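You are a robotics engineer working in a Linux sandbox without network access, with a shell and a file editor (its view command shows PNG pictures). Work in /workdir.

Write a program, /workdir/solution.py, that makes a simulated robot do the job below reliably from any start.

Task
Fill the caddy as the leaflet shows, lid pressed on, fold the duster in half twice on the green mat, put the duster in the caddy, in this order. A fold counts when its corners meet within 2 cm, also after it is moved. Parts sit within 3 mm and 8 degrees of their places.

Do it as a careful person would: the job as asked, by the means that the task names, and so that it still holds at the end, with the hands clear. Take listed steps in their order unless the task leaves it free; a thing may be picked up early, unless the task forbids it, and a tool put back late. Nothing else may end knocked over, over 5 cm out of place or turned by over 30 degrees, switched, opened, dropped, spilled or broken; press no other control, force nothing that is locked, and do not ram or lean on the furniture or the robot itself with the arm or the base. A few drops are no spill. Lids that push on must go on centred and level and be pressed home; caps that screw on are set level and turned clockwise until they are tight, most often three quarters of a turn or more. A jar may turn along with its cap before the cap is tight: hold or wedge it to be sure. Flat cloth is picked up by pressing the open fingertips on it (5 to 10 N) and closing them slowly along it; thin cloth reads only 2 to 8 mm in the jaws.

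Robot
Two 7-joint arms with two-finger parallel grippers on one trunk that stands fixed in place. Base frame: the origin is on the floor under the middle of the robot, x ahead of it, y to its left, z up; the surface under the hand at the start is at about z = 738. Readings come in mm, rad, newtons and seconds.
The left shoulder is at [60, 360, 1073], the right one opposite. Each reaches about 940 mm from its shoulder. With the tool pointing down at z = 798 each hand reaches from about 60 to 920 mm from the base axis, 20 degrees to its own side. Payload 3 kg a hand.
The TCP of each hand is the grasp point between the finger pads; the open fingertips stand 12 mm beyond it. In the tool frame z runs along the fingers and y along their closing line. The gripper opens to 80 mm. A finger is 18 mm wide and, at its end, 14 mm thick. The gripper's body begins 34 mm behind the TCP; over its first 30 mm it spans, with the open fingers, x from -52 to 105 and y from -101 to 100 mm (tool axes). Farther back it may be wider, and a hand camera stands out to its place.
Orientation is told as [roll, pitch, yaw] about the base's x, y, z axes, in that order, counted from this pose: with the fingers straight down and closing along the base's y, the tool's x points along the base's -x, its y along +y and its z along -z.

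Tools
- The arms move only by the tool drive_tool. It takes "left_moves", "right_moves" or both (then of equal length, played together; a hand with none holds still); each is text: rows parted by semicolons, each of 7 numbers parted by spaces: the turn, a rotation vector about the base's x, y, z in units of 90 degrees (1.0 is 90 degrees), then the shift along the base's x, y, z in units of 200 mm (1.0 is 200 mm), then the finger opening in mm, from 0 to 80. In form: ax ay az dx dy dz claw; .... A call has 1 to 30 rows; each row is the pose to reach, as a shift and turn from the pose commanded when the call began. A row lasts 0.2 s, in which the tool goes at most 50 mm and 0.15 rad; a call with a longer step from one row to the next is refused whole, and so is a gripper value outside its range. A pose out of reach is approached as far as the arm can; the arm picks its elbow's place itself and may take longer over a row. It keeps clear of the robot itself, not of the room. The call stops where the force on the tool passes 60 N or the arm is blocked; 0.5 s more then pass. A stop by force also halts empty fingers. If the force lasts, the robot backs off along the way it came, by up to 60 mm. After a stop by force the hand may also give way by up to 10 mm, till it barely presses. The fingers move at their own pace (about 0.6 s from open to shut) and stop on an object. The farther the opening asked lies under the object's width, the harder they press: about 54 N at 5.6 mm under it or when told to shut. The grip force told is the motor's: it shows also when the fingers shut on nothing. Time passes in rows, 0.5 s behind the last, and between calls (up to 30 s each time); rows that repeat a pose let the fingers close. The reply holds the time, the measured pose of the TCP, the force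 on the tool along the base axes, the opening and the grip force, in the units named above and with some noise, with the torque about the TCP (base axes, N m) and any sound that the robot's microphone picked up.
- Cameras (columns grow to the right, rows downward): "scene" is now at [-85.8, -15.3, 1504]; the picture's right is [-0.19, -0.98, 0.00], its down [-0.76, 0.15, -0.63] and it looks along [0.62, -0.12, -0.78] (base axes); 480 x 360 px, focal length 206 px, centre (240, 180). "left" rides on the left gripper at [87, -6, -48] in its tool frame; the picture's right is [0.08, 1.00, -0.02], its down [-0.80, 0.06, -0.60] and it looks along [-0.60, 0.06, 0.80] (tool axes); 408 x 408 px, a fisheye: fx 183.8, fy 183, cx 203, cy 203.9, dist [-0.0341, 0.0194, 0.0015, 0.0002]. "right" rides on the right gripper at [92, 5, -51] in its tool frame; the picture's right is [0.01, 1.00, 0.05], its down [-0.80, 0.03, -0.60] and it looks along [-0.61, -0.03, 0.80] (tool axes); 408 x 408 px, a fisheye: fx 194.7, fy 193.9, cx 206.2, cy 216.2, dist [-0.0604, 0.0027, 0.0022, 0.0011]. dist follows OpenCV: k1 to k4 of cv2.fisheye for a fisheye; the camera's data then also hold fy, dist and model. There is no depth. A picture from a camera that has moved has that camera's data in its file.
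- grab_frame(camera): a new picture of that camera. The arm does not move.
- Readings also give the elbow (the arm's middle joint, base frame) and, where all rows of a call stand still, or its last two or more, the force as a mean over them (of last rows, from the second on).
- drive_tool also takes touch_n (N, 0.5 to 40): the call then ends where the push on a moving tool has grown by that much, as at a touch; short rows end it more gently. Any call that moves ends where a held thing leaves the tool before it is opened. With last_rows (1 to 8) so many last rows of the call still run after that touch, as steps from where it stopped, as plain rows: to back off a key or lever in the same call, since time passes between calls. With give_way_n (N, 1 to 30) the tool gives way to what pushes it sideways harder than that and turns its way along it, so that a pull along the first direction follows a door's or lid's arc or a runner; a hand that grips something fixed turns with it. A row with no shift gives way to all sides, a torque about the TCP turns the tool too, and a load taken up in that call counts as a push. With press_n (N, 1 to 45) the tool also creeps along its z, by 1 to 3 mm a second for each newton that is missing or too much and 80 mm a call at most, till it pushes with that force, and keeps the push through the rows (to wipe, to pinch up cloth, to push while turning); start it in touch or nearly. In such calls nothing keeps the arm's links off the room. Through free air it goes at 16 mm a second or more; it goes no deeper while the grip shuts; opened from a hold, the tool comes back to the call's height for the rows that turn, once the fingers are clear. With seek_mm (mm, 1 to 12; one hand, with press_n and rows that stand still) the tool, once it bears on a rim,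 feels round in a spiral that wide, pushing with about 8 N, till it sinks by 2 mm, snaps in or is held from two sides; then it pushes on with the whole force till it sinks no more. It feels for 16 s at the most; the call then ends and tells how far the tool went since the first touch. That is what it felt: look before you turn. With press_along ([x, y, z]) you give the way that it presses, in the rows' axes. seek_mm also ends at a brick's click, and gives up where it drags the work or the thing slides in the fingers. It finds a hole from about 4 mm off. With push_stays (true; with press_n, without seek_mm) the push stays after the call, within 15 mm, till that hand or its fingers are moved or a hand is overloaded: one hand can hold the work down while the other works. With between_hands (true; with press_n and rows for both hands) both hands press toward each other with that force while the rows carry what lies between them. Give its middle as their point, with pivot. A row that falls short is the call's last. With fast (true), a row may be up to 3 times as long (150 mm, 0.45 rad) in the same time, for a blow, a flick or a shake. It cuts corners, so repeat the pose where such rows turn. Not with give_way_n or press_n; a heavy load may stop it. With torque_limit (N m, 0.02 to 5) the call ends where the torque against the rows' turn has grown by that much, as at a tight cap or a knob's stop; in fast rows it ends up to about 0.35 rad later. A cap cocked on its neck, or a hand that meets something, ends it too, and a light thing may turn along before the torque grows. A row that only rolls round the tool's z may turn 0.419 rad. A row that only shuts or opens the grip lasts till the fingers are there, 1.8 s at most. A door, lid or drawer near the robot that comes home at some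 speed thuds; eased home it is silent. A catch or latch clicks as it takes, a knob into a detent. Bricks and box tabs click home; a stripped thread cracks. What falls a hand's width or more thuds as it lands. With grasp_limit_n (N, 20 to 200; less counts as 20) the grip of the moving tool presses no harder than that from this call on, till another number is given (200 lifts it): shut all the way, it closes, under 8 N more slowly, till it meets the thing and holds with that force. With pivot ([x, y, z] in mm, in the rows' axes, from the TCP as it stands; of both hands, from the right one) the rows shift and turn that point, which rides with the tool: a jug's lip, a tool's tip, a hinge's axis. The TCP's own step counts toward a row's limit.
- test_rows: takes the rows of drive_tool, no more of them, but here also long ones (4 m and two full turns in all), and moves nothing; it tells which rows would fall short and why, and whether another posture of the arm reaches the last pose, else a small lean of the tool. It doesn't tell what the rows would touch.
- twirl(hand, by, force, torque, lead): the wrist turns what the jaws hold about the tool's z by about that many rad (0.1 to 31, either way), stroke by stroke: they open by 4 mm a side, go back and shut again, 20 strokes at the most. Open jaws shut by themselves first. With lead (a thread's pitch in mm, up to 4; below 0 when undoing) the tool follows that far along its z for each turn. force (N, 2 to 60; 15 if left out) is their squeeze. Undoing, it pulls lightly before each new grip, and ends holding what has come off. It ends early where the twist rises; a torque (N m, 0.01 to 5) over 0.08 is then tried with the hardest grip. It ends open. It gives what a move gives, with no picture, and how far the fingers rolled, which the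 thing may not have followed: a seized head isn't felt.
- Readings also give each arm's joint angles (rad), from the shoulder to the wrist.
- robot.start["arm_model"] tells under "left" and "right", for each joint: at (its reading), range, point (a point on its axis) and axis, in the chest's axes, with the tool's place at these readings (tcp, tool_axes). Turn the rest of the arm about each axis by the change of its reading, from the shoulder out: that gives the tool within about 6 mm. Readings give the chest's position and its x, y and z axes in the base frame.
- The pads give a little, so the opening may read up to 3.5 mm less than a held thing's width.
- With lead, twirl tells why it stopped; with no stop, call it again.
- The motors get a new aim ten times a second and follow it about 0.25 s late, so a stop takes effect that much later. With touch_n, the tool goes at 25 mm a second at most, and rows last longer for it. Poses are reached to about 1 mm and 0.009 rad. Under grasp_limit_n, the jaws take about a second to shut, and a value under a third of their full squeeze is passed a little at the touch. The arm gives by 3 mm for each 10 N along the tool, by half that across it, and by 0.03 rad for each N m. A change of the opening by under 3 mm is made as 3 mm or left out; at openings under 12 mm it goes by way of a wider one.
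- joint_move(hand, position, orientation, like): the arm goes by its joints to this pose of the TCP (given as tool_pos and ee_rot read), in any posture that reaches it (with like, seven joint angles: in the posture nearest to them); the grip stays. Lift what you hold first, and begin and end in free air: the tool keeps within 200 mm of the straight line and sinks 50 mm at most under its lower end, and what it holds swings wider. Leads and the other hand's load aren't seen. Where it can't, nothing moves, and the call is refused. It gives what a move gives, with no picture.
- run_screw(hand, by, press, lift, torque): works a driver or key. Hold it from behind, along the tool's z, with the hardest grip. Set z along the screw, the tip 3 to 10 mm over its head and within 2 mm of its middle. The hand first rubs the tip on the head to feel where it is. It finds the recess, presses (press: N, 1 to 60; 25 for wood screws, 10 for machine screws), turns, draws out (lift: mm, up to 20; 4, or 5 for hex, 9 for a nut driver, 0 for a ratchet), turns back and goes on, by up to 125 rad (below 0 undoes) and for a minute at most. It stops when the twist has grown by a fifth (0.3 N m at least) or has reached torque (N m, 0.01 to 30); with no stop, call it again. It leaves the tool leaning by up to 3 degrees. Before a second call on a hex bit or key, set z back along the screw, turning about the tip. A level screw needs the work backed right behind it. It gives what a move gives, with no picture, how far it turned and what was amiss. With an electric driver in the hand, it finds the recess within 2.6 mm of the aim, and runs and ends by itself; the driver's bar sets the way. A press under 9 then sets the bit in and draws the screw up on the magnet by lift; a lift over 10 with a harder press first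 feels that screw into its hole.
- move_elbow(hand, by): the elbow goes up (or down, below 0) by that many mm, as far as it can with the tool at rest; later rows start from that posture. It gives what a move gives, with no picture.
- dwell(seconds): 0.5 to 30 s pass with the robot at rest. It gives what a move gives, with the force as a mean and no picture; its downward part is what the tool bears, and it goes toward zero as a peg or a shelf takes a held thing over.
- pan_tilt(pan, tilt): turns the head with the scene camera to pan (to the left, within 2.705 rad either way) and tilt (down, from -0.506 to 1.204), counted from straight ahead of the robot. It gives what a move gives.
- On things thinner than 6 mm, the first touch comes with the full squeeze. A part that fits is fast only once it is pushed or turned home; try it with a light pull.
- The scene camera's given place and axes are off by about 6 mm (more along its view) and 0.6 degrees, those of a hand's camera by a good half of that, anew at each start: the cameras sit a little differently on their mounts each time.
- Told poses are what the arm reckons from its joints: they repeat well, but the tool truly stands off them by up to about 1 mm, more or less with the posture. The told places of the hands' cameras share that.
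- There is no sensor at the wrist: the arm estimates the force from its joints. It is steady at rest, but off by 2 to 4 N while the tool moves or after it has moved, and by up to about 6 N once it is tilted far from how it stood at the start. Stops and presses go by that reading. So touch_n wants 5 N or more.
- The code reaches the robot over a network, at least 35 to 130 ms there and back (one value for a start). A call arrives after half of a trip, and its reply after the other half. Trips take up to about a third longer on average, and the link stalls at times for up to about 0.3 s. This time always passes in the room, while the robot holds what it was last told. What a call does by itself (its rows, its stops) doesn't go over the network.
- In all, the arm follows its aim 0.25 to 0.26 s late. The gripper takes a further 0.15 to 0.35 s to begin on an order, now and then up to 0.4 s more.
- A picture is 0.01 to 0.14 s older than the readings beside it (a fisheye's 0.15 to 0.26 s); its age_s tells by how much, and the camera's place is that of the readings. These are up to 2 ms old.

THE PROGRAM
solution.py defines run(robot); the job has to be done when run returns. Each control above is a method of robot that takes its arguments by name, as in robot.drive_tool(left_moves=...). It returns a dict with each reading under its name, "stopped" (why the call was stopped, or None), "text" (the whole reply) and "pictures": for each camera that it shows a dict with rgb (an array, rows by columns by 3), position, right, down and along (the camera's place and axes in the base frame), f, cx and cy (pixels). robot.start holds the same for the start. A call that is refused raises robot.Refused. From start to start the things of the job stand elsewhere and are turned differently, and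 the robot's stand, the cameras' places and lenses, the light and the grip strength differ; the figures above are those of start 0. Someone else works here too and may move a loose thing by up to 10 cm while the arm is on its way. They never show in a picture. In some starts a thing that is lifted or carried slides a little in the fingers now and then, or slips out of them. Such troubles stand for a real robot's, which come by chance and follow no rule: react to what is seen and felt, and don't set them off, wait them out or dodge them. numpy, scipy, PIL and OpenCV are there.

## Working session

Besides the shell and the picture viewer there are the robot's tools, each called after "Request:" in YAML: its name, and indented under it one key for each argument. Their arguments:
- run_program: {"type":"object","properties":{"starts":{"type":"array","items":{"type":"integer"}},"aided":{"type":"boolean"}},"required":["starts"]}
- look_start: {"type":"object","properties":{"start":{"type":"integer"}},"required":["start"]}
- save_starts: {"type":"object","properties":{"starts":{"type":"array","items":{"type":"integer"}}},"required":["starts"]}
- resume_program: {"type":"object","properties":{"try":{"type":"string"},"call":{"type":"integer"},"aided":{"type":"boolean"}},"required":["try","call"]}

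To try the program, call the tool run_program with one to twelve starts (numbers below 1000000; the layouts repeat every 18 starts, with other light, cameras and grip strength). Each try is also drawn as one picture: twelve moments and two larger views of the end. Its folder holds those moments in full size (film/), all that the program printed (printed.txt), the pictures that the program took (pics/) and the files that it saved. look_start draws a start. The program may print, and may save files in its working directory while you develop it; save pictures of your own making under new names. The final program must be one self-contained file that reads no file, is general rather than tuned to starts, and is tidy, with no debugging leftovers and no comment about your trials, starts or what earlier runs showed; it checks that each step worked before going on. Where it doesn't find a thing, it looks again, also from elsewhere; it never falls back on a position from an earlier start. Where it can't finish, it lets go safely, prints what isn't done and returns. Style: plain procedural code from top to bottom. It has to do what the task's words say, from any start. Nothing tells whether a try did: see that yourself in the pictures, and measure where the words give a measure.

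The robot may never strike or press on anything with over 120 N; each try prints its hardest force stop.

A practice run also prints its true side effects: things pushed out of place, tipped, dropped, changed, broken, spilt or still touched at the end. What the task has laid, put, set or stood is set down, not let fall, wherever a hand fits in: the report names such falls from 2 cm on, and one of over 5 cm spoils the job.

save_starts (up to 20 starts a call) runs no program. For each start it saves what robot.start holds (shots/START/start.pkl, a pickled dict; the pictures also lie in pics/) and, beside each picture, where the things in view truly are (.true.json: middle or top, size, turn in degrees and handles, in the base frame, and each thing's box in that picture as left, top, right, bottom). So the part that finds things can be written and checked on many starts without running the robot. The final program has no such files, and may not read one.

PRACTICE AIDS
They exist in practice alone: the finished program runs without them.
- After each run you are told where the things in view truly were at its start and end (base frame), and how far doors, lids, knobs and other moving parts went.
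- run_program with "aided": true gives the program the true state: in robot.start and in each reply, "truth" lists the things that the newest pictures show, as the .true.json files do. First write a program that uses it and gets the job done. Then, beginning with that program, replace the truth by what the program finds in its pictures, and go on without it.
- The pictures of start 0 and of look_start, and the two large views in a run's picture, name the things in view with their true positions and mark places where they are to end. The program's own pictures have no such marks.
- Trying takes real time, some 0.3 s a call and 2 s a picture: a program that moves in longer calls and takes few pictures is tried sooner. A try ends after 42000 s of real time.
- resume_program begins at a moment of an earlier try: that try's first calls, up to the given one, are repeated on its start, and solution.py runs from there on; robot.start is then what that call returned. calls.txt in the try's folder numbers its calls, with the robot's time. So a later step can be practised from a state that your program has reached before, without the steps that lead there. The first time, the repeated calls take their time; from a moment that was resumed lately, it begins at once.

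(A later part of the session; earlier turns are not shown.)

```bash
cd /workdir && cat src/e_parts.py src/g_main.py
```

```text
# ---------------------------------------------------------------- close looks

def viewpoints(hand, place, distance, aside=0):
    """Poses that show a place to the hand camera from above, or as nearly so as reach and room allow."""
    choices = []
    inward = heading(bearing(SHOULDER[hand] - place))
    for (short, pitch), yaw in product(((0, 10), (0, 25), (50, 10), (50, 30), (100, -10)), range(0, 360, 15)):
        eye, axes = place + aside + distance * UP + short * inward, facing(yaw, pitch)
        sight = unit(place - eye) @ axes
        if sight @ CAMERA_AXIS > 0.77 and -sight[0] < 0.8 * sight[2]:
            choices.append((eye - axes @ CAMERA, axes, 1.5 * short + 2 * abs(pitch - 10)))
    return ranked_poses(hand, choices, 80, job.load.get(hand))


def look_at(hand, place, distance=115, aside=0):
    travel_to_best(hand, viewpoints(hand, place, distance, aside), hold=1)
    return take_picture(hand)


def take_turn(place):
    """The right hand wherever it reaches with ease, else the nearer one; the other makes way."""
    right_reaches = apart(place, SHOULDER["right"]) < max(740, apart(place, SHOULDER["left"]))
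    unwind()
    park("left" if right_reaches else "right")
    return "right" if right_reaches else "left"


def close_looks(guesses, height, distance):
    """Look down on one guess after the other; give the hand, its picture and the point at that height each time."""
    for guess in guesses:
        hand, near = take_turn(guess), above(guess, ground(guess) + height)
        try:
            picture = look_at(hand, near, distance)
        except Setback:
            continue
        yield hand, picture, near


def follow_caddy(expected, found):
    """Put the caddy where a point of it was found, and give that point; if it was not, search the mat for the caddy."""
    if found is None:
        survey()
        job.caddy.centre = job.guesses["caddy"]
        raise Setback("the caddy is not where it was expected")
    job.caddy.centre = above(job.caddy.centre + found - expected, 0)
    return found


def sight_seat(name, distance=115):
    """Look down on the recess or the hole; give its middle."""
    expected = caddy_place(name, height_of("block"))
    picture = look_at("right", expected, distance)
    return follow_caddy(expected, find_circle(picture, expected, job.scale * RADIUS[name], distance / 3))


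def measure_caddy():
    """Find the caddy's recess and hole, and from them its place, its yaw and the size of the things."""
    for last in (False, True):
        try:
            recess = sight_seat("recess", 150)
            break
        except Setback:
            job.caddy.yaw += 180
            if last:
                raise
    expected = caddy_place("hole", height_of("block"))
    picture = look_at("right", (recess + expected) / 2, 150)
    recess = find_circle(picture, recess, job.scale * RADIUS["recess"], 15)
    hole = find_circle(picture, expected, job.scale * RADIUS["hole"], 30)
    if recess is None or hole is None:
        raise Setback("the caddy's hole was not found")
    job.scale = apart(recess, hole) / apart(IN_CADDY["recess"], IN_CADDY["hole"])
    job.caddy.yaw = bearing(recess - hole) - 90
    job.caddy.centre = above(job.caddy.centre + recess - caddy_place("recess"), 0)


def calibrate_camera():
    """See the recess and the hole from several sides, and work out how the right camera sits on its hand."""
    names = ("recess", "hole")
    seats = np.array([caddy_place(name, height_of("block")) for name in names])
    sightings = []
    for seat, turn, distance in ((0, 0, 110), (1, 0, 110), (1, 150, 110), (0, 150, 110), (0, 150, 230), (0, 0, 230)):
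        wanted = facing(bearing(seats[0] - SHOULDER["right"]) + turn)
        poses = viewpoints("right", seats[seat], distance)
        travel_to_best("right", sorted(poses, key=lambda pose: -round(np.sum(pose[1] * wanted), 2)), hold=1)
        picture = take_picture("right")
        for index, name in enumerate(names):
            found = find_circle(picture, seats[index], job.scale * RADIUS[name], 18)
            if found is not None:
                sightings.append((picture, index, project(picture, found)))

    def misfits(values):
        places = seats + np.c_[values[6:].reshape(2, 2), [0, 0]]
        pixels = [project({**picture, **corrected_camera(picture, values[:6])}, places[index]) - pixel
                  for picture, index, pixel in sightings]
        return np.concatenate([*pixels, 0.5 * values[:6] / [3, 3, 3, 0.005, 0.005, 0.005]])

    fit = least_squares(misfits, np.zeros(10), loss="soft_l1")
    log('calib', len(sightings), fit.x[:3], np.degrees(fit.x[3:6]), np.abs(fit.fun).max())
    if len(sightings) < 7 or np.percentile(np.abs(fit.fun), 85) > 1.5:
        raise Setback("the views of the caddy do not agree")
    job.camera_error["right"] = fit.x[:6]


def find_caddy():
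    job.caddy = None
    feel_table()
    measure_caddy()
    calibrate_camera()
    measure_caddy()


# ---------------------------------------------------------------- picking up and setting down

def lowest_grasp(axes, grip):
    """Height of the TCP at which the fingertips just clear what lies under them."""
    return 1.5 + np.abs(axes[2]) @ [9, grip / 2 + 14, TIP]


def grasp(hand, point, axes, width, extent):
    """Come down gently round a part, whose outer points are extent, and shut the fingers on it."""
    if go(hand, point, axes, step=5, touch_n=8) and position(hand)[2] > point[2] + 3:
        raise Setback("the fingers met something on their way down")
    work_fingers([hand], [0, 0], grasp_limit_n=200)
    job.load[hand] = SimpleNamespace(width=width, axes=axes, points=(extent - position(hand)) @ axes)
    check_hold(hand)


def holds(hand):
    return hand in job.load and abs(opening(hand) - job.load[hand].width) < 7


def check_hold(hand):
    if not holds(hand):
        raise Setback("the fingers do not hold the part")


def let_go(hand, wider=20):
    job.load.pop(hand, None)
    work_fingers([hand], [min(opening(hand) + wider, 80)] * 2)


def set_down(hand, spot, turns=range(0, 360, 20), pitch=0):
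    """Lay what the hand holds on the mat, tipped by pitch and turned by one of the angles, the first if it can."""
    load = job.load[hand]
    axes = turned(load.axes[:, 1], pitch) @ load.axes
    point = above(spot, -(load.points @ axes[2]).min())
    choices = [(point, turned(UP, turn) @ axes, 3 * rank) for rank, turn in enumerate(turns)]
    travel_to_best(hand, ranked_poses(hand, choices, 80), back=8)
    check_hold(hand)
    touch_down(hand, 10)
    let_go(hand)
    shift([hand], 110 * UP)


def fit_in(point, axes, depth, push, hops=()):
    """Lower the held part into its seat, which it enters by that depth, and push it in; give what is left to go.

    If it lands on the rim, it is tried that many hops aside, or without any it feels its way in."""
    for hop in (0, *hops):
        go_exactly("right", point + hop + (depth + 12) * UP, axes)
        check_hold("right")
        touch_down("right", depth + 20)
        log('touched', position("right") - point, force("right"))
        if position("right")[2] < point[2] + 0.6 * depth:
            break
        if not hops:
            work_fingers(["right"], [0] * 3, press_n=12, press_along=[0, 0, -1], seek_mm=5)
            log('sought', position("right") - point)
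    press_down("right", push)
    log('pressed', position("right") - point, force("right"), opening("right"))
    return position("right")[2] - point[2]


# ---------------------------------------------------------------- the tin and its lid

def find_round(name, picture, near, within):
    """The middle of the top of the tin or the lid, or None; only the lid has a label with dark letters."""
    found = find_circle(picture, near, job.scale * RADIUS[name], within, 0.13)
    if found is None or is_warm(sample(picture, level_grid(found, 12, 1), "tint")).mean() < 0.5:
        return None
    darkest, usual = np.percentile(sample(picture, level_grid(found, 11, 1))[..., 0] + 8, [6, 50])
    if (darkest < 0.77 * usual) != (name == "lid"):
        return None
    return find_circle(picture, found, job.scale * RADIUS["label"], 5, 0.1) if name == "lid" else found


def yellowness_at(picture, point):
    return np.median(yellowness(sample(picture, level_grid(point, 7, 1), "tint")))


def find_lying_tin(picture, near):
    """The middle and the axis of the tin if it lies on its side, and how yellow its band is; else None."""
    grid, radius = level_grid(near, 70, 1), job.scale * RADIUS["tin"]
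    yellow = yellowness(sample(picture, grid, "tint")) * in_view(picture, grid)
    band = grid[largest_patch(ndimage.binary_opening(yellow > max(0.5 * np.percentile(yellow, 99), 0.2), iterations=2))]
    if len(band) < radius ** 2 or np.abs(band - near).max() > 68:
        return None
    middle = band.mean(0)
    across, along, _ = np.linalg.svd(band - middle, full_matrices=False)[2]
    log('band', len(band), np.ptp(band @ across), np.ptp(band @ along), yellowness_at(picture, middle))
    if abs(np.ptp(band @ across) - 2 * radius) > 12 or abs(np.ptp(band @ along) - 0.8 * radius) > 8:
        return None
    return above(middle, ground(middle) + radius), along, yellowness_at(picture, middle)


def rim(name, middle, axis=UP):
    """Points round the rim of the tin or the lid."""
    spoke = job.scale * RADIUS[name] * unit(np.cross(axis, [1, 1, 1]))
    return np.array([middle + turned(axis, angle) @ spoke for angle in range(0, 360, 20)])


def right_tin(hand, middle, along, band):
    """Stand the lying tin up on the open mat; if it can't be taken from its open end, lay it handy there."""
    forget(middle, 55)
    spot, radius, half = open_spot(BETWEEN_HANDS, 130), job.scale * RADIUS["tin"], height_of("tin") / 2
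    extent = np.concatenate([rim("tin", middle + end * half * along, along) for end in (-1, 1)])
    for turn in (0, 180):
        axes = facing(bearing(along) + turn, -8)
        roomy = clearance(middle, axes, hand_boxes(80), obstacles()) > 4 and reach_left(hand, middle, axes) > 5
        if roomy and in_reach(*route(hand, middle, axes)):
            travel(hand, middle + 20 * UP, axes, grip=80, hold=1)
            if yellowness_at(take_picture(hand), middle + half * axes[:, 0]) > 0.55 * band:
                grasp(hand, middle, axes, 2 * radius, extent)
                return set_down(hand, spot, pitch=62)
    choices = [(middle + rise * UP, facing(bearing(along) + turn, pitch), pitch - 3 * rise)
               for turn, rise in ((90, 15), (270, 15), (0, 5), (180, 5)) for pitch in (0, 20, 35)]
    point, axes = travel_to_best(hand, ranked_poses(hand, choices, 70), back=35, grip=70)
    grasp(hand, point, axes, 2 * (half if abs(axes[:, 1] @ along) > 0.5 else radius), extent)
    handy = bearing(spot - SHOULDER["right"]) - bearing(along) + np.array([0, 180, 20, 200, -20, 160])
    return set_down(hand, spot, handy)


def pick_round(name, guesses):
    """Take the tin or the lid in the upright right hand, bringing it nearer first if need be.

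    Gives the middle of its underside in tool axes."""
    for hand, picture, near in close_looks(guesses, height_of(name), 115):
        top = find_round(name, picture, near, 40)
        if top is not None:
            break
        lying = find_lying_tin(picture, near) if name == "tin" else None
        if lying:
            right_tin(hand, *lying)
            raise Setback("the tin had fallen on its side")
    else:
        raise Setback(f"the {name} was not found")
    forget(top, 45)
    upright = hand == "right" and apart(top, SHOULDER[hand]) < 780
    foot, choices = top - height_of(name) * UP, []
    slants = [(0, 0)] if upright else [(pitch, 0) for pitch in range(-20, 41, 10)] + [(43, 6), (43, 11)]
    for (pitch, short), yaw in product(slants, bearing(SHOULDER[hand] - top) + np.arange(0, 360, 15)):
        axes = facing(yaw, pitch)
        point = foot + short * heading(yaw) + max(0.85 * height_of(name), lowest_grasp(axes, 80)) * UP
        choices.append((point, axes, 2 * abs(pitch) + 5 * short))
    point, axes = travel_to_best(hand, ranked_poses(hand, choices, 80), back=25, grip=80)
    grasp(hand, point, axes, 2 * job.scale * RADIUS[name], rim(name, foot))
    if upright:
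        return (foot - position(hand)) @ tool_axes(hand) * [1, 0, 1]
    spot = open_spot(BETWEEN_HANDS, 110)
    set_down(hand, spot)
    return pick_round(name, [spot])


def upright_choices(seat, foot):
    """Poses of the upright hand that bring a point, given in tool axes, to a seat."""
    return [(seat - facing(yaw) @ foot, facing(yaw), 0) for yaw in job.caddy.yaw + np.arange(0, 360, 15)]


def put_round(name, seat, depth, push):
    """Fetch the tin or the lid and fit its underside to a seat, which it enters by that depth."""
    poses = ranked_poses("right", upright_choices(seat, pick_round(name, job.guesses[name])), 70)
    width = opening("right")
    point, axes = travel_to_best("right", poses, back=depth + 20)
    log('width', name, width, opening("right"))
    if abs(opening("right") - width) > 1.5:
        raise Setback(f"the {name} has slipped in the fingers")
    fit_in(point, axes, depth, push)
    let_go("right", 14)
    shift(["right"], 50 * UP)


def top_in_recess(name, aside=0):
    """The middle of the top of the tin or the lid if it is seen over the recess, from that far aside; else None."""
    top = caddy_place("recess", height_of("recess") + height_of("closed tin" if name == "lid" else "tin"))
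    return find_round(name, look_at("right", top, aside=aside * heading(job.caddy.yaw + 90)), top, 35)


def tin_is_seated():
    """Whether the tin stands upright at the height that the recess gives it."""
    straight = top_in_recess("tin")
    aslant = None if straight is None else top_in_recess("tin", 80)
    log('tin seen', straight is not None and straight - caddy_place("recess"), aslant is not None and aslant - straight)
    return aslant is not None and apart(aslant, straight) < 3.6 and apart(straight, caddy_place("recess")) < 20


def seat_tin():
    """Stand the tin in the caddy's recess."""
    survey()
    if not tin_is_seated():
        if apart(job.guesses["tin"][0], caddy_place("recess")) < 45:
            pick_round("tin", job.guesses["tin"])
            set_down("right", open_spot(BETWEEN_HANDS, 110))
            survey()
        floor = above(sight_seat("recess", 125), height_of("recess"))
        put_round("tin", floor, height_of("block") - height_of("recess"), 12)
        if not tin_is_seated():
            raise Setback("the tin does not stand in its recess")
    job.stowed["recess"] = (job.scale * RADIUS["lid"], height_of("recess") + height_of("tin") - 3)


def set_lid():
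    """Set the lid on the tin."""
    survey()
    top = follow_caddy(caddy_place("recess"), top_in_recess("tin"))
    overlap = height_of("tin") + height_of("lid") - height_of("closed tin")
    put_round("lid", top - overlap * UP, overlap, 20)


def close_tin():
    """Put the lid on the tin and press it home."""
    if top_in_recess("lid") is None:
        set_lid()
    top = top_in_recess("lid")
    if top is None:
        raise Setback("the lid does not lie on the tin")
    choices = [(top - facing(yaw, pitch) @ [-pitch / 2, 0, TIP], facing(yaw, pitch), 0.4 * pitch)
               for yaw, pitch in product(range(0, 360, 15), (0, 16))]
    point, axes = travel_to_best("right", ranked_poses("right", choices, 0), back=14, grip=0, hold=2)
    touch_down("right", 18)
    press_down("right", 40)
    proud = position("right")[2] - point[2]
    log('lid proud', proud, force("right"))
    shift(["right"], 30 * UP)
    work_fingers(["right"], [80, 80])
    if proud < -2.5:
        raise Setback("the lid does not lie on the tin")
    if proud > 2.5:
        foot = top + (proud - height_of("lid")) * UP
        grasp("right", foot + lowest_grasp(axes, 80) * UP, axes, 2 * job.scale * RADIUS["lid"], rim("lid", foot))
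        raise Setback("the lid did not go home")


# ---------------------------------------------------------------- the brush

def find_brush(picture, near):
    """The end of the red handle and the level direction from it to the bristles, or None."""
    grid = level_grid(near, 120, 1)
    red = redness(sample(picture, grid, "tint")) * in_view(picture, grid)
    threshold = np.percentile(red, [75, 99.3]) @ [0.35, 0.65]
    handle = grid[largest_patch(ndimage.binary_opening(red > threshold, iterations=2))]
    if len(handle) < 700:
        return None
    along = np.linalg.svd(handle - handle.mean(0), full_matrices=False)[2][0]
    spread = (handle - handle.mean(0)) @ along
    if abs(np.ptp(spread) / (job.scale * HANDLE_LENGTH) - 1) > 0.15:
        return None
    along *= -np.sign(spread.min() + spread.max())  # the handle thickens toward the bristles
    return handle.mean(0) - 0.543 * job.scale * HANDLE_LENGTH * along, along


def slanted_grasp(place, yaw):
    """The grasp of a lying brush from which a quarter turn of the hand stands it on its handle."""
    axes = facing(yaw, 43)
    return above(place, ground(place) + lowest_grasp(axes, 50)), axes


def pick_brush(guesses, turned_round=False):
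    """Take the brush aslant in the right hand, laying it handy first if need be.

    Gives its handle's end and its direction in tool axes."""
    width, length = height_of("brush"), job.scale * BRUSH_LENGTH
    for hand, picture, near in close_looks(guesses, width / 2, 135):
        found = find_brush(picture, near)
        if found:
            break
    else:
        raise Setback("the brush was not found")
    end, along = found
    for share in np.linspace(0, 1, 9):
        forget(end + share * length * along, 24)
    extent = np.concatenate([rectangle(end + length / 2 * along + side * width / 2 * UP, bearing(along), length, width)
                             for side in (-1, 1)])
    slanted = slanted_grasp(end + 0.7 * length * along, bearing(along))
    if hand == "right" and ranked_poses(hand, [(*slanted, 0)], 62) and in_reach(*route(hand, *slanted)):
        with suppress(Setback):
            travel(hand, slanted[0] + 25 * UP, slanted[1], grip=50)
    if np.linalg.norm(slanted[0] + 25 * UP - position("right")) < 5:
        grasp(hand, *slanted, width, extent)
        return ((end - width / 6 * UP - position(hand)) @ tool_axes(hand) * [1, 0, 1],
                unit(along + 0.035 * UP) @ slanted[1])
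    if turned_round:
        raise Setback("the brush does not lie handy")

    middle, choices = end + 0.57 * length * along, []
    for turn in (0, 180):
        for pitch, roll in ((0, 0), (20, 0), (35, 0), (-15, 0), (0, 12), (0, -12), (20, 12), (20, -12)):
            axes = facing(bearing(along) + turn, pitch, roll)
            choices.append((above(middle, ground(middle) + lowest_grasp(axes, 45)), axes, abs(pitch) + 4 * abs(roll)))
    grasp(hand, *travel_to_best(hand, ranked_poses(hand, choices, 45), back=25, grip=45), width, extent)
    spot = open_spot(BETWEEN_HANDS, 130)
    yaws = bearing(spot - SHOULDER["right"]) + np.array([80, 60, 100, 120, 40, 140, 160, -60, -80])
    handy = [yaw - bearing(along) for yaw in yaws if ranked_poses("right", [(*slanted_grasp(spot, yaw), 0)], 80)]
    set_down(hand, spot, handy)
    return pick_brush([spot], True)


def brush_stands():
    """Whether the red handle is seen to rise from the caddy's hole."""
    hole, picture = caddy_place("hole", height_of("block")), look_at("right", caddy_place("recess"), 230)
    across = unit(np.cross(hole - picture["place"], UP))
    lines = np.array([[hole + height * UP + side * across for side in range(-30, 31)] for height in (15, 22, 30)])
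    warmth = np.percentile(sample(picture, lines, "tint")[..., 0], [45, 88], axis=1)
    log('brush stands', warmth)
    return warmth[1].min() > 0.55 and (warmth[1] - warmth[0]).min() > 0.2


def set_brush():
    """Put the brush's handle into the caddy's hole."""
    survey()
    hole = sight_seat("hole")
    end, along = pick_brush(job.guesses["brush"])
    lying = tool_axes("right") @ along
    upright = turned(np.cross(lying, UP), np.degrees(np.arccos(lying[2]))) @ tool_axes("right")
    floor, depth = above(hole, height_of("hole")), height_of("block") - height_of("hole")
    choices = [(floor - turned(UP, turn) @ upright @ end, turned(UP, turn) @ upright, 0) for turn in range(0, 360, 10)]
    if shift(["right"], 22 * UP, step=8):
        raise Setback("the brush slipped")
    point, axes = travel_to_best("right", ranked_poses("right", choices, 40), back=depth + 20, hold=1)
    seen = find_circle(take_picture("right"), hole, job.scale * RADIUS["hole"], 15)
    log('brush', tt('wax brush'), hole, seen is not None and seen - hole, bearing(axes[:, 2]) - job.caddy.yaw, np.array(job.readings['right_joint angles']))
    if seen is None or apart(seen, hole) > 5:
        raise Setback("the caddy's hole is not where it was")
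    hops = [size * heading(bearing(axes[:, 2]) + turn)
            for size, step in ((1.5, 90), (3, 60), (5.5, 180)) for turn in range(0, 360, step)]
    if fit_in(point, axes, depth, 12, hops) > 0.65 * depth:
        raise Setback("the brush did not enter its hole")
    let_go("right")
    shift(["right"], 50 * UP, step=15)
    lift_hands(240)


def stand_brush():
    """Stand the brush on its handle in the caddy's hole."""
    if not brush_stands():
        set_brush()
        if not brush_stands():
            raise Setback("the brush does not stand in its hole")
    job.stowed["hole"] = (14, height_of("hole") + job.scale * BRUSH_LENGTH)


# ---------------------------------------------------------------- the job

def empty_hands():
    """Put down on the mat whatever is still held, and lift the open hands clear."""
    hanging = [hand for hand in HANDS
               if hand not in job.load and holds_cloth(hand) and position(hand)[2] > job.table + 18]
    if hanging and job.edge is not None:
        middle = np.mean([position(hand) for hand in hanging], axis=0)
        height = max(middle[2] - job.table, 160)
        way = (above(middle, height), bench(150, 0, height), bench(0, 0, 25))
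        stops = [{hand: (point + position(hand) - middle, tool_axes(hand)) for hand in hanging} for point in way]
        move(*stops, step=20)
    for hand in HANDS:
        if holds(hand):
            try:
                go(hand, above(position(hand), max(position(hand)[2] - job.table + 30, 100)), step=15)
                spot = open_spot(BETWEEN_HANDS, 130)
                choices = [(above(spot, 110), turned(UP, turn) @ job.load[hand].axes, 0) for turn in range(0, 360, 20)]
                travel_to_best(hand, ranked_poses(hand, choices, 80))
                set_down(hand, spot)
            except Setback:
                touch_down(hand, position(hand)[2] - job.table - TIP - 2)
        let_go(hand)
        go(hand, above(position(hand), max(position(hand)[2] - job.table, 200)))


def persist(step, attempts):
    """Try a step until it has worked."""
    for attempt in range(attempts):
        try:
            return step()
        except (Setback, job.robot.Refused) as setback:
            log('SETBACK', step.__name__, str(setback)[:90])
            print(f"Attempt {attempt + 1} to {step.__name__.replace('_', ' ')} failed: {setback}.")
            empty_hands()
            if attempt == attempts - 1:
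                raise


def run(robot):
    vars(job).update(robot=robot, readings=dict(robot.start), grip={hand: 80.0 for hand in HANDS}, load={},
                     camera_error={hand: np.zeros(6) for hand in HANDS}, mat_tint={},
                     table=740.0, scale=1.0, surveys=0, foldings=0, stowed={}, caddy=None, edge=None, empty_tray=None)
    steps = [(find_caddy, 3, "find the caddy"), (seat_tin, 7, "seat the tin"), (close_tin, 7, "press the lid on"),
             (stand_brush, 7, "stand the brush"), (fold_once, 6, "fold the duster in half"),
             (fold_again, 5, "fold it in half again"), (stow_duster, 4, "put the duster in the caddy")]
    for done, (step, attempts, _) in enumerate(steps):
        try:
            persist(step, attempts)
        except (Setback, robot.Refused) as setback:
            print(f"Stopped: {setback}. Not done: {', '.join(words for _, _, words in steps[done:])}.")
            return
    print("The caddy is filled and the folded duster lies in it.")
```

```bash
cd /workdir && cat src/c_vision.py src/d_survey.py
```

```text
# ---------------------------------------------------------------- pictures

def take_picture(hand):
    """A picture from a hand camera, with its place, its axes and its tint against the mat's."""
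    picture = dict(job.robot.grab_frame(camera=hand)["pictures"][hand])
    picture.update(tcp=position(hand), tool=tool_axes(hand))
    picture.update(corrected_camera(picture, job.camera_error[hand]))
    shade = np.log(cv2.GaussianBlur(picture["rgb"].astype(np.float32), (0, 0), 0.7) + 8)
    picture["tint"] = shade[..., [0, 2]] - shade[..., [1]]
    if hand not in job.mat_tint:
        grid = level_grid(above(position(hand), 0), 350, 8)
        tints = sample(picture, grid, "tint")[in_view(picture, grid) & (sample(picture, grid)[..., 1] > 35)]
        greenness = -tints[:, 0] - 0.3 * tints[:, 1]
        job.mat_tint[hand] = np.median(tints[greenness > np.percentile(greenness, 92) - 0.08], axis=0)
    picture["tint"] -= job.mat_tint[hand]
    return picture


def corrected_camera(picture, error):
    """The camera's place and axes after a shift and a turn (rad), both in tool axes."""
    axes = np.array([picture["right"], picture["down"], picture["along"]], float)
    return {"place": np.array(picture["position"], float) + picture["tool"] @ error[:3],
            "axes": Rotation.from_rotvec(picture["tool"] @ error[3:]).apply(axes)}


def project(picture, points):
    """Pixels (column, row) of points."""
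    local = (points - picture["place"]) @ picture["axes"].T
    radius = np.hypot(local[..., 0], local[..., 1]) + 1e-9
    angle = np.minimum(np.arctan2(radius, local[..., 2]), 1.5)
    scale = angle * np.polyval([*picture["dist"][::-1], 1.0], angle ** 2) / radius
    return local[..., :2] * scale[..., None] * [picture["f"], picture["fy"]] + [picture["cx"], picture["cy"]]


def in_view(picture, points):
    """Which points lie in the lens's circle and are not hidden by the hand."""
    size = np.array(picture["rgb"].shape[1::-1])
    local = (points - picture["place"]) @ picture["tool"]
    inside = np.linalg.norm(project(picture, points) - size / 2, axis=-1) < 0.475 * size.min()
    return inside & (-local[..., 0] < 1.12 * local[..., 2])


def level_grid(centre, half, cell):
    """A square of level points round centre; the first index runs along x, the second along y."""
    steps = np.arange(-round(half / cell), round(half / cell) + 1) * cell
    x, y = np.meshgrid(centre[0] + steps, centre[1] + steps, indexing="ij")
    return np.stack([x, y, np.full_like(x, centre[2])], -1)


def sample(picture, grid, layer="rgb"):
    """What the picture shows at a grid of points."""
    pixels = project(picture, grid).astype(np.float32)
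    return cv2.remap(picture[layer].astype(np.float32), pixels[..., 0], pixels[..., 1], cv2.INTER_LINEAR)


def is_mat(tint):
    return (tint[..., 0] < 0.09) & (np.abs(tint[..., 1]) < 0.16)


def is_warm(tint):
    return (tint[..., 0] > 0.14) & (tint[..., 0] - tint[..., 1] > 0.35)


def yellowness(tint):
    return -tint[..., 1] * (tint[..., 0] > 0.14)


def redness(tint):
    return tint[..., 0] + 0.6 * np.minimum(tint[..., 1], 0)


def largest_patch(mask):
    labels, count = ndimage.label(mask)
    return labels == 1 + np.bincount(labels.ravel())[1:].argmax() if count else mask


def peak(score):
    return np.unravel_index(score.argmax(), score.shape)


def correlate(image, kernel):
    return cv2.filter2D(image.astype(np.float32), -1, kernel.astype(np.float32))


def circle_scores(picture, grid, radii):
    """For each radius, how clear (0 to 1) a level circle is round each point of the grid."""
    cell = grid[1, 0, 0] - grid[0, 0, 0]
    view = cv2.GaussianBlur(np.log(sample(picture, grid) + 12), (0, 0), max(0.75 / cell, 0.6))
    slope = np.gradient(view, axis=0) + 1j * np.gradient(view, axis=1)
    edges = in_view(picture, grid) * (slope ** 2).sum(-1) / ((np.abs(slope) ** 2).sum(-1) + 0.002 * cell)
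    offsets = level_grid(np.zeros(3), max(radii) + 4 * cell, cell) @ [1, 1j, 0]
    scores = []
    for radius in radii:
        ring = np.exp(-((np.abs(offsets) - radius) / max(cell, 0.7)) ** 2)
        ring = ring / ring.sum() * np.exp(2j * np.angle(offsets))
        scores.append(correlate(edges.real, ring.real) + correlate(edges.imag, ring.imag))
    return np.array(scores)


def find_circle(picture, near, radius, within, slack=0.19):
    """The centre of a level circle of about this radius at the height of near, or None."""
    grid = level_grid(near, within + 1.2 * radius + 4, 0.5)
    scores = circle_scores(picture, grid, np.arange((1 - slack) * radius, (1 + slack) * radius, 0.5))
    scores *= np.linalg.norm(grid - near, axis=-1) <= within
    if scores.max() < 0.55:
        return None
    size, i, j = peak(scores)
    window = np.s_[i - 2:i + 3, j - 2:j + 3]
    weight = np.maximum(scores[size][window] - 0.85 * scores.max(), 0)[..., None]
    return (grid[window] * weight).sum((0, 1)) / weight.sum()


# ---------------------------------------------------------------- the work place

def survey():
    """Look over the whole mat with both hand cameras, from other places each time, and map it."""
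    job.surveys += 1
    pictures = []
    lift_hands(200)
    unwind()
    for x, y, spread, pitch in ((690, -160, 230, -8), (690, 150, 250, -8), (560, 60, 230, 0), (470, -70, 350, 15)):
        middle = above((x, y), 380) + 30 * heading(110 * job.surveys)
        poses = {hand: (middle + [0, spread * SIDE[hand], 0], facing(0, pitch)) for hand in HANDS}
        move(poses, step=45, hold=1, grip=80)
        pictures += [take_picture(hand) for hand in HANDS]
    park(*HANDS)
    unwind(0.7)
    map_work_place(pictures)
    return pictures


def lift_hands(height):
    """Raise the hands to at least this height; an arm that is folded up or stretched out can only rise aslant."""
    for hand, slant in product(HANDS, (0, 0.5, -0.5)):
        rise = job.table + height - position(hand)[2]
        if rise > 20:
            go(hand, position(hand) + rise * (UP + slant * heading(bearing(position(hand) - SHOULDER[hand]))))


def park(*hands):
    move({hand: (above((470, 50 + 470 * SIDE[hand]), 370), facing(0)) for hand in hands}, step=45)


def winding(hand):
    """How far (rad) the elbow or the wrist has swung round."""
    return np.abs(job.readings[hand + "_joint angles"])[[2, 4]].max()


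def take_plain_posture(hand):
    """Park the empty hands, and bring this arm to its plain posture."""
    log('wound', hand, np.array(job.readings[hand + "_joint angles"]))
    for x, y in ((600, 300), (520, 400), (660, 420)):
        lift_hands(370)
        park(*HANDS)
        place = above((x, y * SIDE[hand]), 370).tolist()
        with suppress(job.robot.Refused):
            job.readings.update(job.robot.joint_move(hand=hand, position=place, orientation=[0, 0, 0],
                                                     like=[0, 0, 0, 2.1, 0, 1, 0]))
            if winding(hand) < 0.7:
                return


def unwind(limit=1.3):
    for hand in HANDS:
        if winding(hand) > limit:
            take_plain_posture(hand)


def open_spot(near, room):
    """A spot of bare mat near a place, with this much room round it if there is."""
    space = np.minimum(ndimage.distance_transform_edt(job.free) * CELL, room)
    return above(job.grid[peak(space - 0.15 * np.linalg.norm(job.grid - above(near, 0), axis=-1))], 0)


def feel_table():
    """Find the height of the mat by touch."""
    pictures = survey()
    travel("right", above(open_spot(BETWEEN_HANDS, 130), TIP + 35), facing(0), grip=0)
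    if not touch_down("right", 75):
        raise Setback("the mat was not felt")
    job.table = position("right")[2] - TIP
    shift(["right"], 110 * UP, grip=80)
    map_work_place(pictures)


def map_work_place(pictures):
    """Find the mat, its free part, the caddy, the duster, the loose parts and what else is in the way."""
    grid = job.grid = level_grid(above((650, -50), 0), 750, CELL)
    views = [(in_view(picture, grid), sample(picture, grid, "tint")) for picture in pictures]
    looks = np.maximum(sum(seen for seen, _ in views), 1)
    free = sum(seen & is_mat(tint) for seen, tint in views) > 0
    free = job.free = largest_patch(ndimage.binary_opening(free, iterations=2))
    if free.sum() * CELL ** 2 < 350 ** 2:
        raise Setback("the green mat is not in view")
    corners = cv2.boxPoints(cv2.minAreaRect(grid[free][:, :2].astype(np.float32)))
    job.mat = np.array([above(corner, 0) for corner in corners])
    taken = ~free & (depth_inside(job.mat, grid) > 12) & np.any([seen for seen, _ in views], axis=0)

    warmth = np.min([np.where(seen, tint[..., 0], 1) for seen, tint in views], axis=0)
    caddy = rough_caddy(grid, free, taken * np.minimum(warmth, 0.4))
    job.caddy, job.guesses = job.caddy or caddy, {"caddy": caddy.centre}
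    near_mat = ndimage.distance_transform_edt(~free) * CELL < 25
    in_caddy = depth_inside(caddy_outline(), grid) > -15
    likely = taken & (near_mat | in_caddy)
    for name in ("tin", "lid"):
        level = grid + height_of(name) * UP
        rings = sum(circle_scores(picture, level, [job.scale * RADIUS[name]])[0] for picture in pictures)
        yellow = sum(in_view(picture, level) * yellowness(sample(picture, level, "tint")).clip(0, 0.3)
                     for picture in pictures)
        yellow = np.minimum(ndimage.uniform_filter(yellow / looks, 7), 0.18)
        job.guesses[name] = best_places(grid, likely * yellow * rings / (looks + 0.5))
    level = grid + HEIGHT["brush"] / 2 * UP
    red = sum(in_view(picture, level) * redness(sample(picture, level, "tint")) for picture in pictures) / looks
    red = ndimage.gaussian_filter(red, 1.2) - 0.5 * ndimage.gaussian_filter(red, 8)
    job.guesses["brush"] = best_places(grid, likely * red)

    warm = sum(seen & is_warm(tint) for seen, tint in views) / looks > 0.6
    duster = largest_patch(ndimage.binary_opening(ndimage.binary_closing(taken & warm & ~in_caddy), iterations=2))
    job.things = {"duster": grid[::2, ::2][duster[::2, ::2]] + HEIGHT["duster"] * UP}
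    taken &= ~in_caddy & ~ndimage.binary_dilation(duster, iterations=3)
    bulky = ndimage.binary_opening(taken, iterations=18)
    bulky = ndimage.binary_dilation(bulky, iterations=18, mask=ndimage.binary_opening(taken, iterations=2))
    inward = ndimage.distance_transform_edt(bulky) * CELL
    job.things["others"] = (grid + np.minimum(40 + 3 * inward, TALL)[..., None] * UP)[::3, ::3][bulky[::3, ::3]]
    small = ndimage.binary_opening(taken & ~bulky)
    job.things["parts"] = grid[::2, ::2][small[::2, ::2]] + HEIGHT["tin"] * UP
    sideways = max(job.mat[1] - job.mat[0], job.mat[2] - job.mat[1], key=lambda edge: abs(unit(edge)[1]))
    sideways = sideways * np.sign(sideways @ (job.caddy.centre - job.mat.mean(0)))
    beyond = (grid - job.mat.mean(0) - sideways / 2) @ unit(sideways)
    fence = grid[::4, ::4][((abs(beyond - 62) < 6) & (depth_inside(job.mat, grid) > -70))[::4, ::4]]
    job.things["beside the mat"] = np.concatenate([fence + height * UP for height in range(20, 221, 40)])


def depth_inside(outline, points):
    """How far points lie inside a convex outline; below zero outside."""
    depths = []
    for corner, following in zip(outline, np.roll(outline, -1, axis=0)):
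        normal = unit(np.cross(UP, following - corner))
        depths.append((points - corner) @ normal * np.sign((outline.mean(0) - corner) @ normal))
    return np.min(depths, axis=0)


def rectangle(centre, yaw, length, width):
    return np.array([centre + a * length / 2 * heading(yaw) + b * width / 2 * heading(yaw + 90)
                     for a, b in ((1, 1), (-1, 1), (-1, -1), (1, -1))])


def best_places(grid, score, count=3):
    """The highest peaks of a score, best first."""
    places = []
    for _ in range(count):
        places.append(grid[peak(score)])
        score = np.where(np.linalg.norm(grid - places[-1], axis=-1) < 60, -1, score)
    return places


def rough_caddy(grid, free, warmth):
    """Middle and yaw of the caddy, as the best wood-coloured rectangle of its size with mat round it."""
    offsets = level_grid(np.zeros(3), 230, CELL)
    best = (-np.inf,)
    for yaw in range(-90, 90, 4):
        depth = depth_inside(rectangle(np.zeros(3), yaw, *CADDY_SIZE), offsets)
        inside, rim = np.clip(depth + 15, 0, 25), np.clip(20 - abs(depth + 20), 0, None)
        score = correlate(free, rim / rim.sum()) + correlate(8 * warmth - 4 * free, inside / inside.sum())
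        if score.max() > best[0]:
            best = (score.max(), grid[peak(score)], yaw)
    return SimpleNamespace(centre=best[1], yaw=best[2])


def caddy_outline():
    return rectangle(job.caddy.centre, job.caddy.yaw, *(job.scale * np.array(CADDY_SIZE)))


def tray_outline():
    return rectangle(caddy_place("tray"), job.caddy.yaw, job.scale * CADDY_SIZE[1], job.scale * CADDY_SIZE[1])


def caddy_place(name, height=0.0):
    ahead, left = job.scale * np.array(IN_CADDY[name])
    return above(job.caddy.centre + ahead * heading(job.caddy.yaw) + left * heading(job.caddy.yaw + 90), height)


def height_of(name):
    return job.scale * HEIGHT[name]


def forget(place, radius):
    """Take a part off the map of what is in the way."""
    for name in ("parts", "duster"):
        points = job.things[name]
        job.things[name] = points[np.linalg.norm(points[:, :2] - place[:2], axis=1) > radius]


# ---------------------------------------------------------------- keeping clear

def ground(points):
    """Height of the caddy's surface at these places; zero on the mat."""
    tray = depth_inside(tray_outline(), points)
    return np.select([tray > 9, tray > -3, depth_inside(caddy_outline(), points) > 0],
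                     [height_of("tray"), height_of("wall"), height_of("block")], 0.0)


def obstacles():
    """Points on the tops of all things that a hand could meet."""
    grid = level_grid(above(job.caddy.centre, 0), 200, 8).reshape(-1, 3)
    stowed = [level_grid(caddy_place(seat, height), radius, radius / 2).reshape(-1, 3)
              for seat, (radius, top) in job.stowed.items() for height in np.arange(top, 25, -20)]
    return np.concatenate([(grid + ground(grid)[:, None] * UP)[ground(grid) > 0], *job.things.values(), *stowed])


def hand_boxes(grip, load=None):
    """Fingertips, fingers, body, camera, wrist and load as (low, high) corners in tool axes."""
    carried = [[load.points.min(0).clip(max=-12), load.points.max(0)]] if load else []
    return np.array([[[-9, -grip / 2 - 14, -12], [9, grip / 2 + 14, TIP]],
                     [[-13, -grip / 2 - 40, -34], [13, grip / 2 + 40, -12]],
                     [[-45, -101, -120], [40, 101, -34]],
                     [[40, -28, -80], [108, 28, -33]],
                     [[-60, -60, -280], [60, 60, -120]]] + carried)


def clearance(point, axes, boxes, points):
    """Least distance of points from the boxes of a hand at a pose; below zero inside."""
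    local = (points - point) @ axes
    local = local[(np.abs(local[:, :2]) < 150).all(1)]
    gaps = np.abs(local[:, None] - boxes.mean(1)) - (boxes[:, 1] - boxes[:, 0]) / 2
    return gaps.max(-1).min(initial=100)


def ranked_poses(hand, choices, grip, load=None):
    """The (point, axes) of choices (point, axes, drawback) that the hand can take, best first."""
    points, boxes, ranked = obstacles(), hand_boxes(grip, load), []
    yaw_now = tilt_and_yaw(hand, position(hand), tool_axes(hand))[1]
    for point, axes, drawback in choices:
        spare = reach_left(hand, point, axes)
        room = clearance(point, axes, boxes, points) if spare > 5 else -np.inf
        if room > -6:
            turn = abs(tilt_and_yaw(hand, point, axes)[1] - yaw_now)
            ranked.append((3 * min(room, 20) + min(spare, 50) - 0.1 * turn - drawback, point, axes))
    return [entry[1:] for entry in sorted(ranked, key=lambda entry: -entry[0])]


def route(hand, point, axes):
    """Stops that lead up, across and down to a pose; a load is carried as low as can be."""
    load = job.load.get(hand)
    points, boxes, heights = obstacles(), hand_boxes(opening(hand), load), []
    rows = rows_through([{hand: (point, axes)}], 24 if load else 38)[hand]
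    way = [(position(hand), tool_axes(hand))] + [row[:2] for row in rows]
    for place, place_axes in way:
        height = 14 - (load.points @ place_axes[2]).min() if load else max(place[2] - job.table, 100)
        while height < 380 and clearance(above(place, height), place_axes, boxes, points) < 16:
            height += 6
        heights.append(height)
    heights = ndimage.maximum_filter1d(heights, 3 if load else 5)
    stops = [{hand: (above(place, height), place_axes)} for (place, place_axes), height in zip(way, heights)]
    return stops + [{hand: (point, axes)}]


def travel(hand, point, axes, **options):
    """Go to a pose; an empty arm that gets caught on the way sets out once more from its plain posture."""
    if not job.load:
        with suppress(Setback):
            return arrive(*route(hand, point, axes), step=40, **options)
        take_plain_posture(hand)
    return arrive(*route(hand, point, axes), step=25, **options)


def travel_to_best(hand, poses, back=0.0, **options):
    """Go to the first of the poses that the arm can get to, or that far above it; give the pose."""
    if not job.load:
        unwind(1.6)
    for _ in range(10):
        if not poses:
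            break
        point, axes = poses[0]
        if in_reach(*route(hand, point + back * UP, axes), {hand: (point, axes)}):
            travel(hand, point + back * UP, axes, **options)
            return point, axes
        poses = sorted(poses[1:], key=lambda pose: np.sum(pose[1] * axes) > 2.85)  # unlike poses first
    raise Setback(f"a place is out of the {hand} hand's reach")
```

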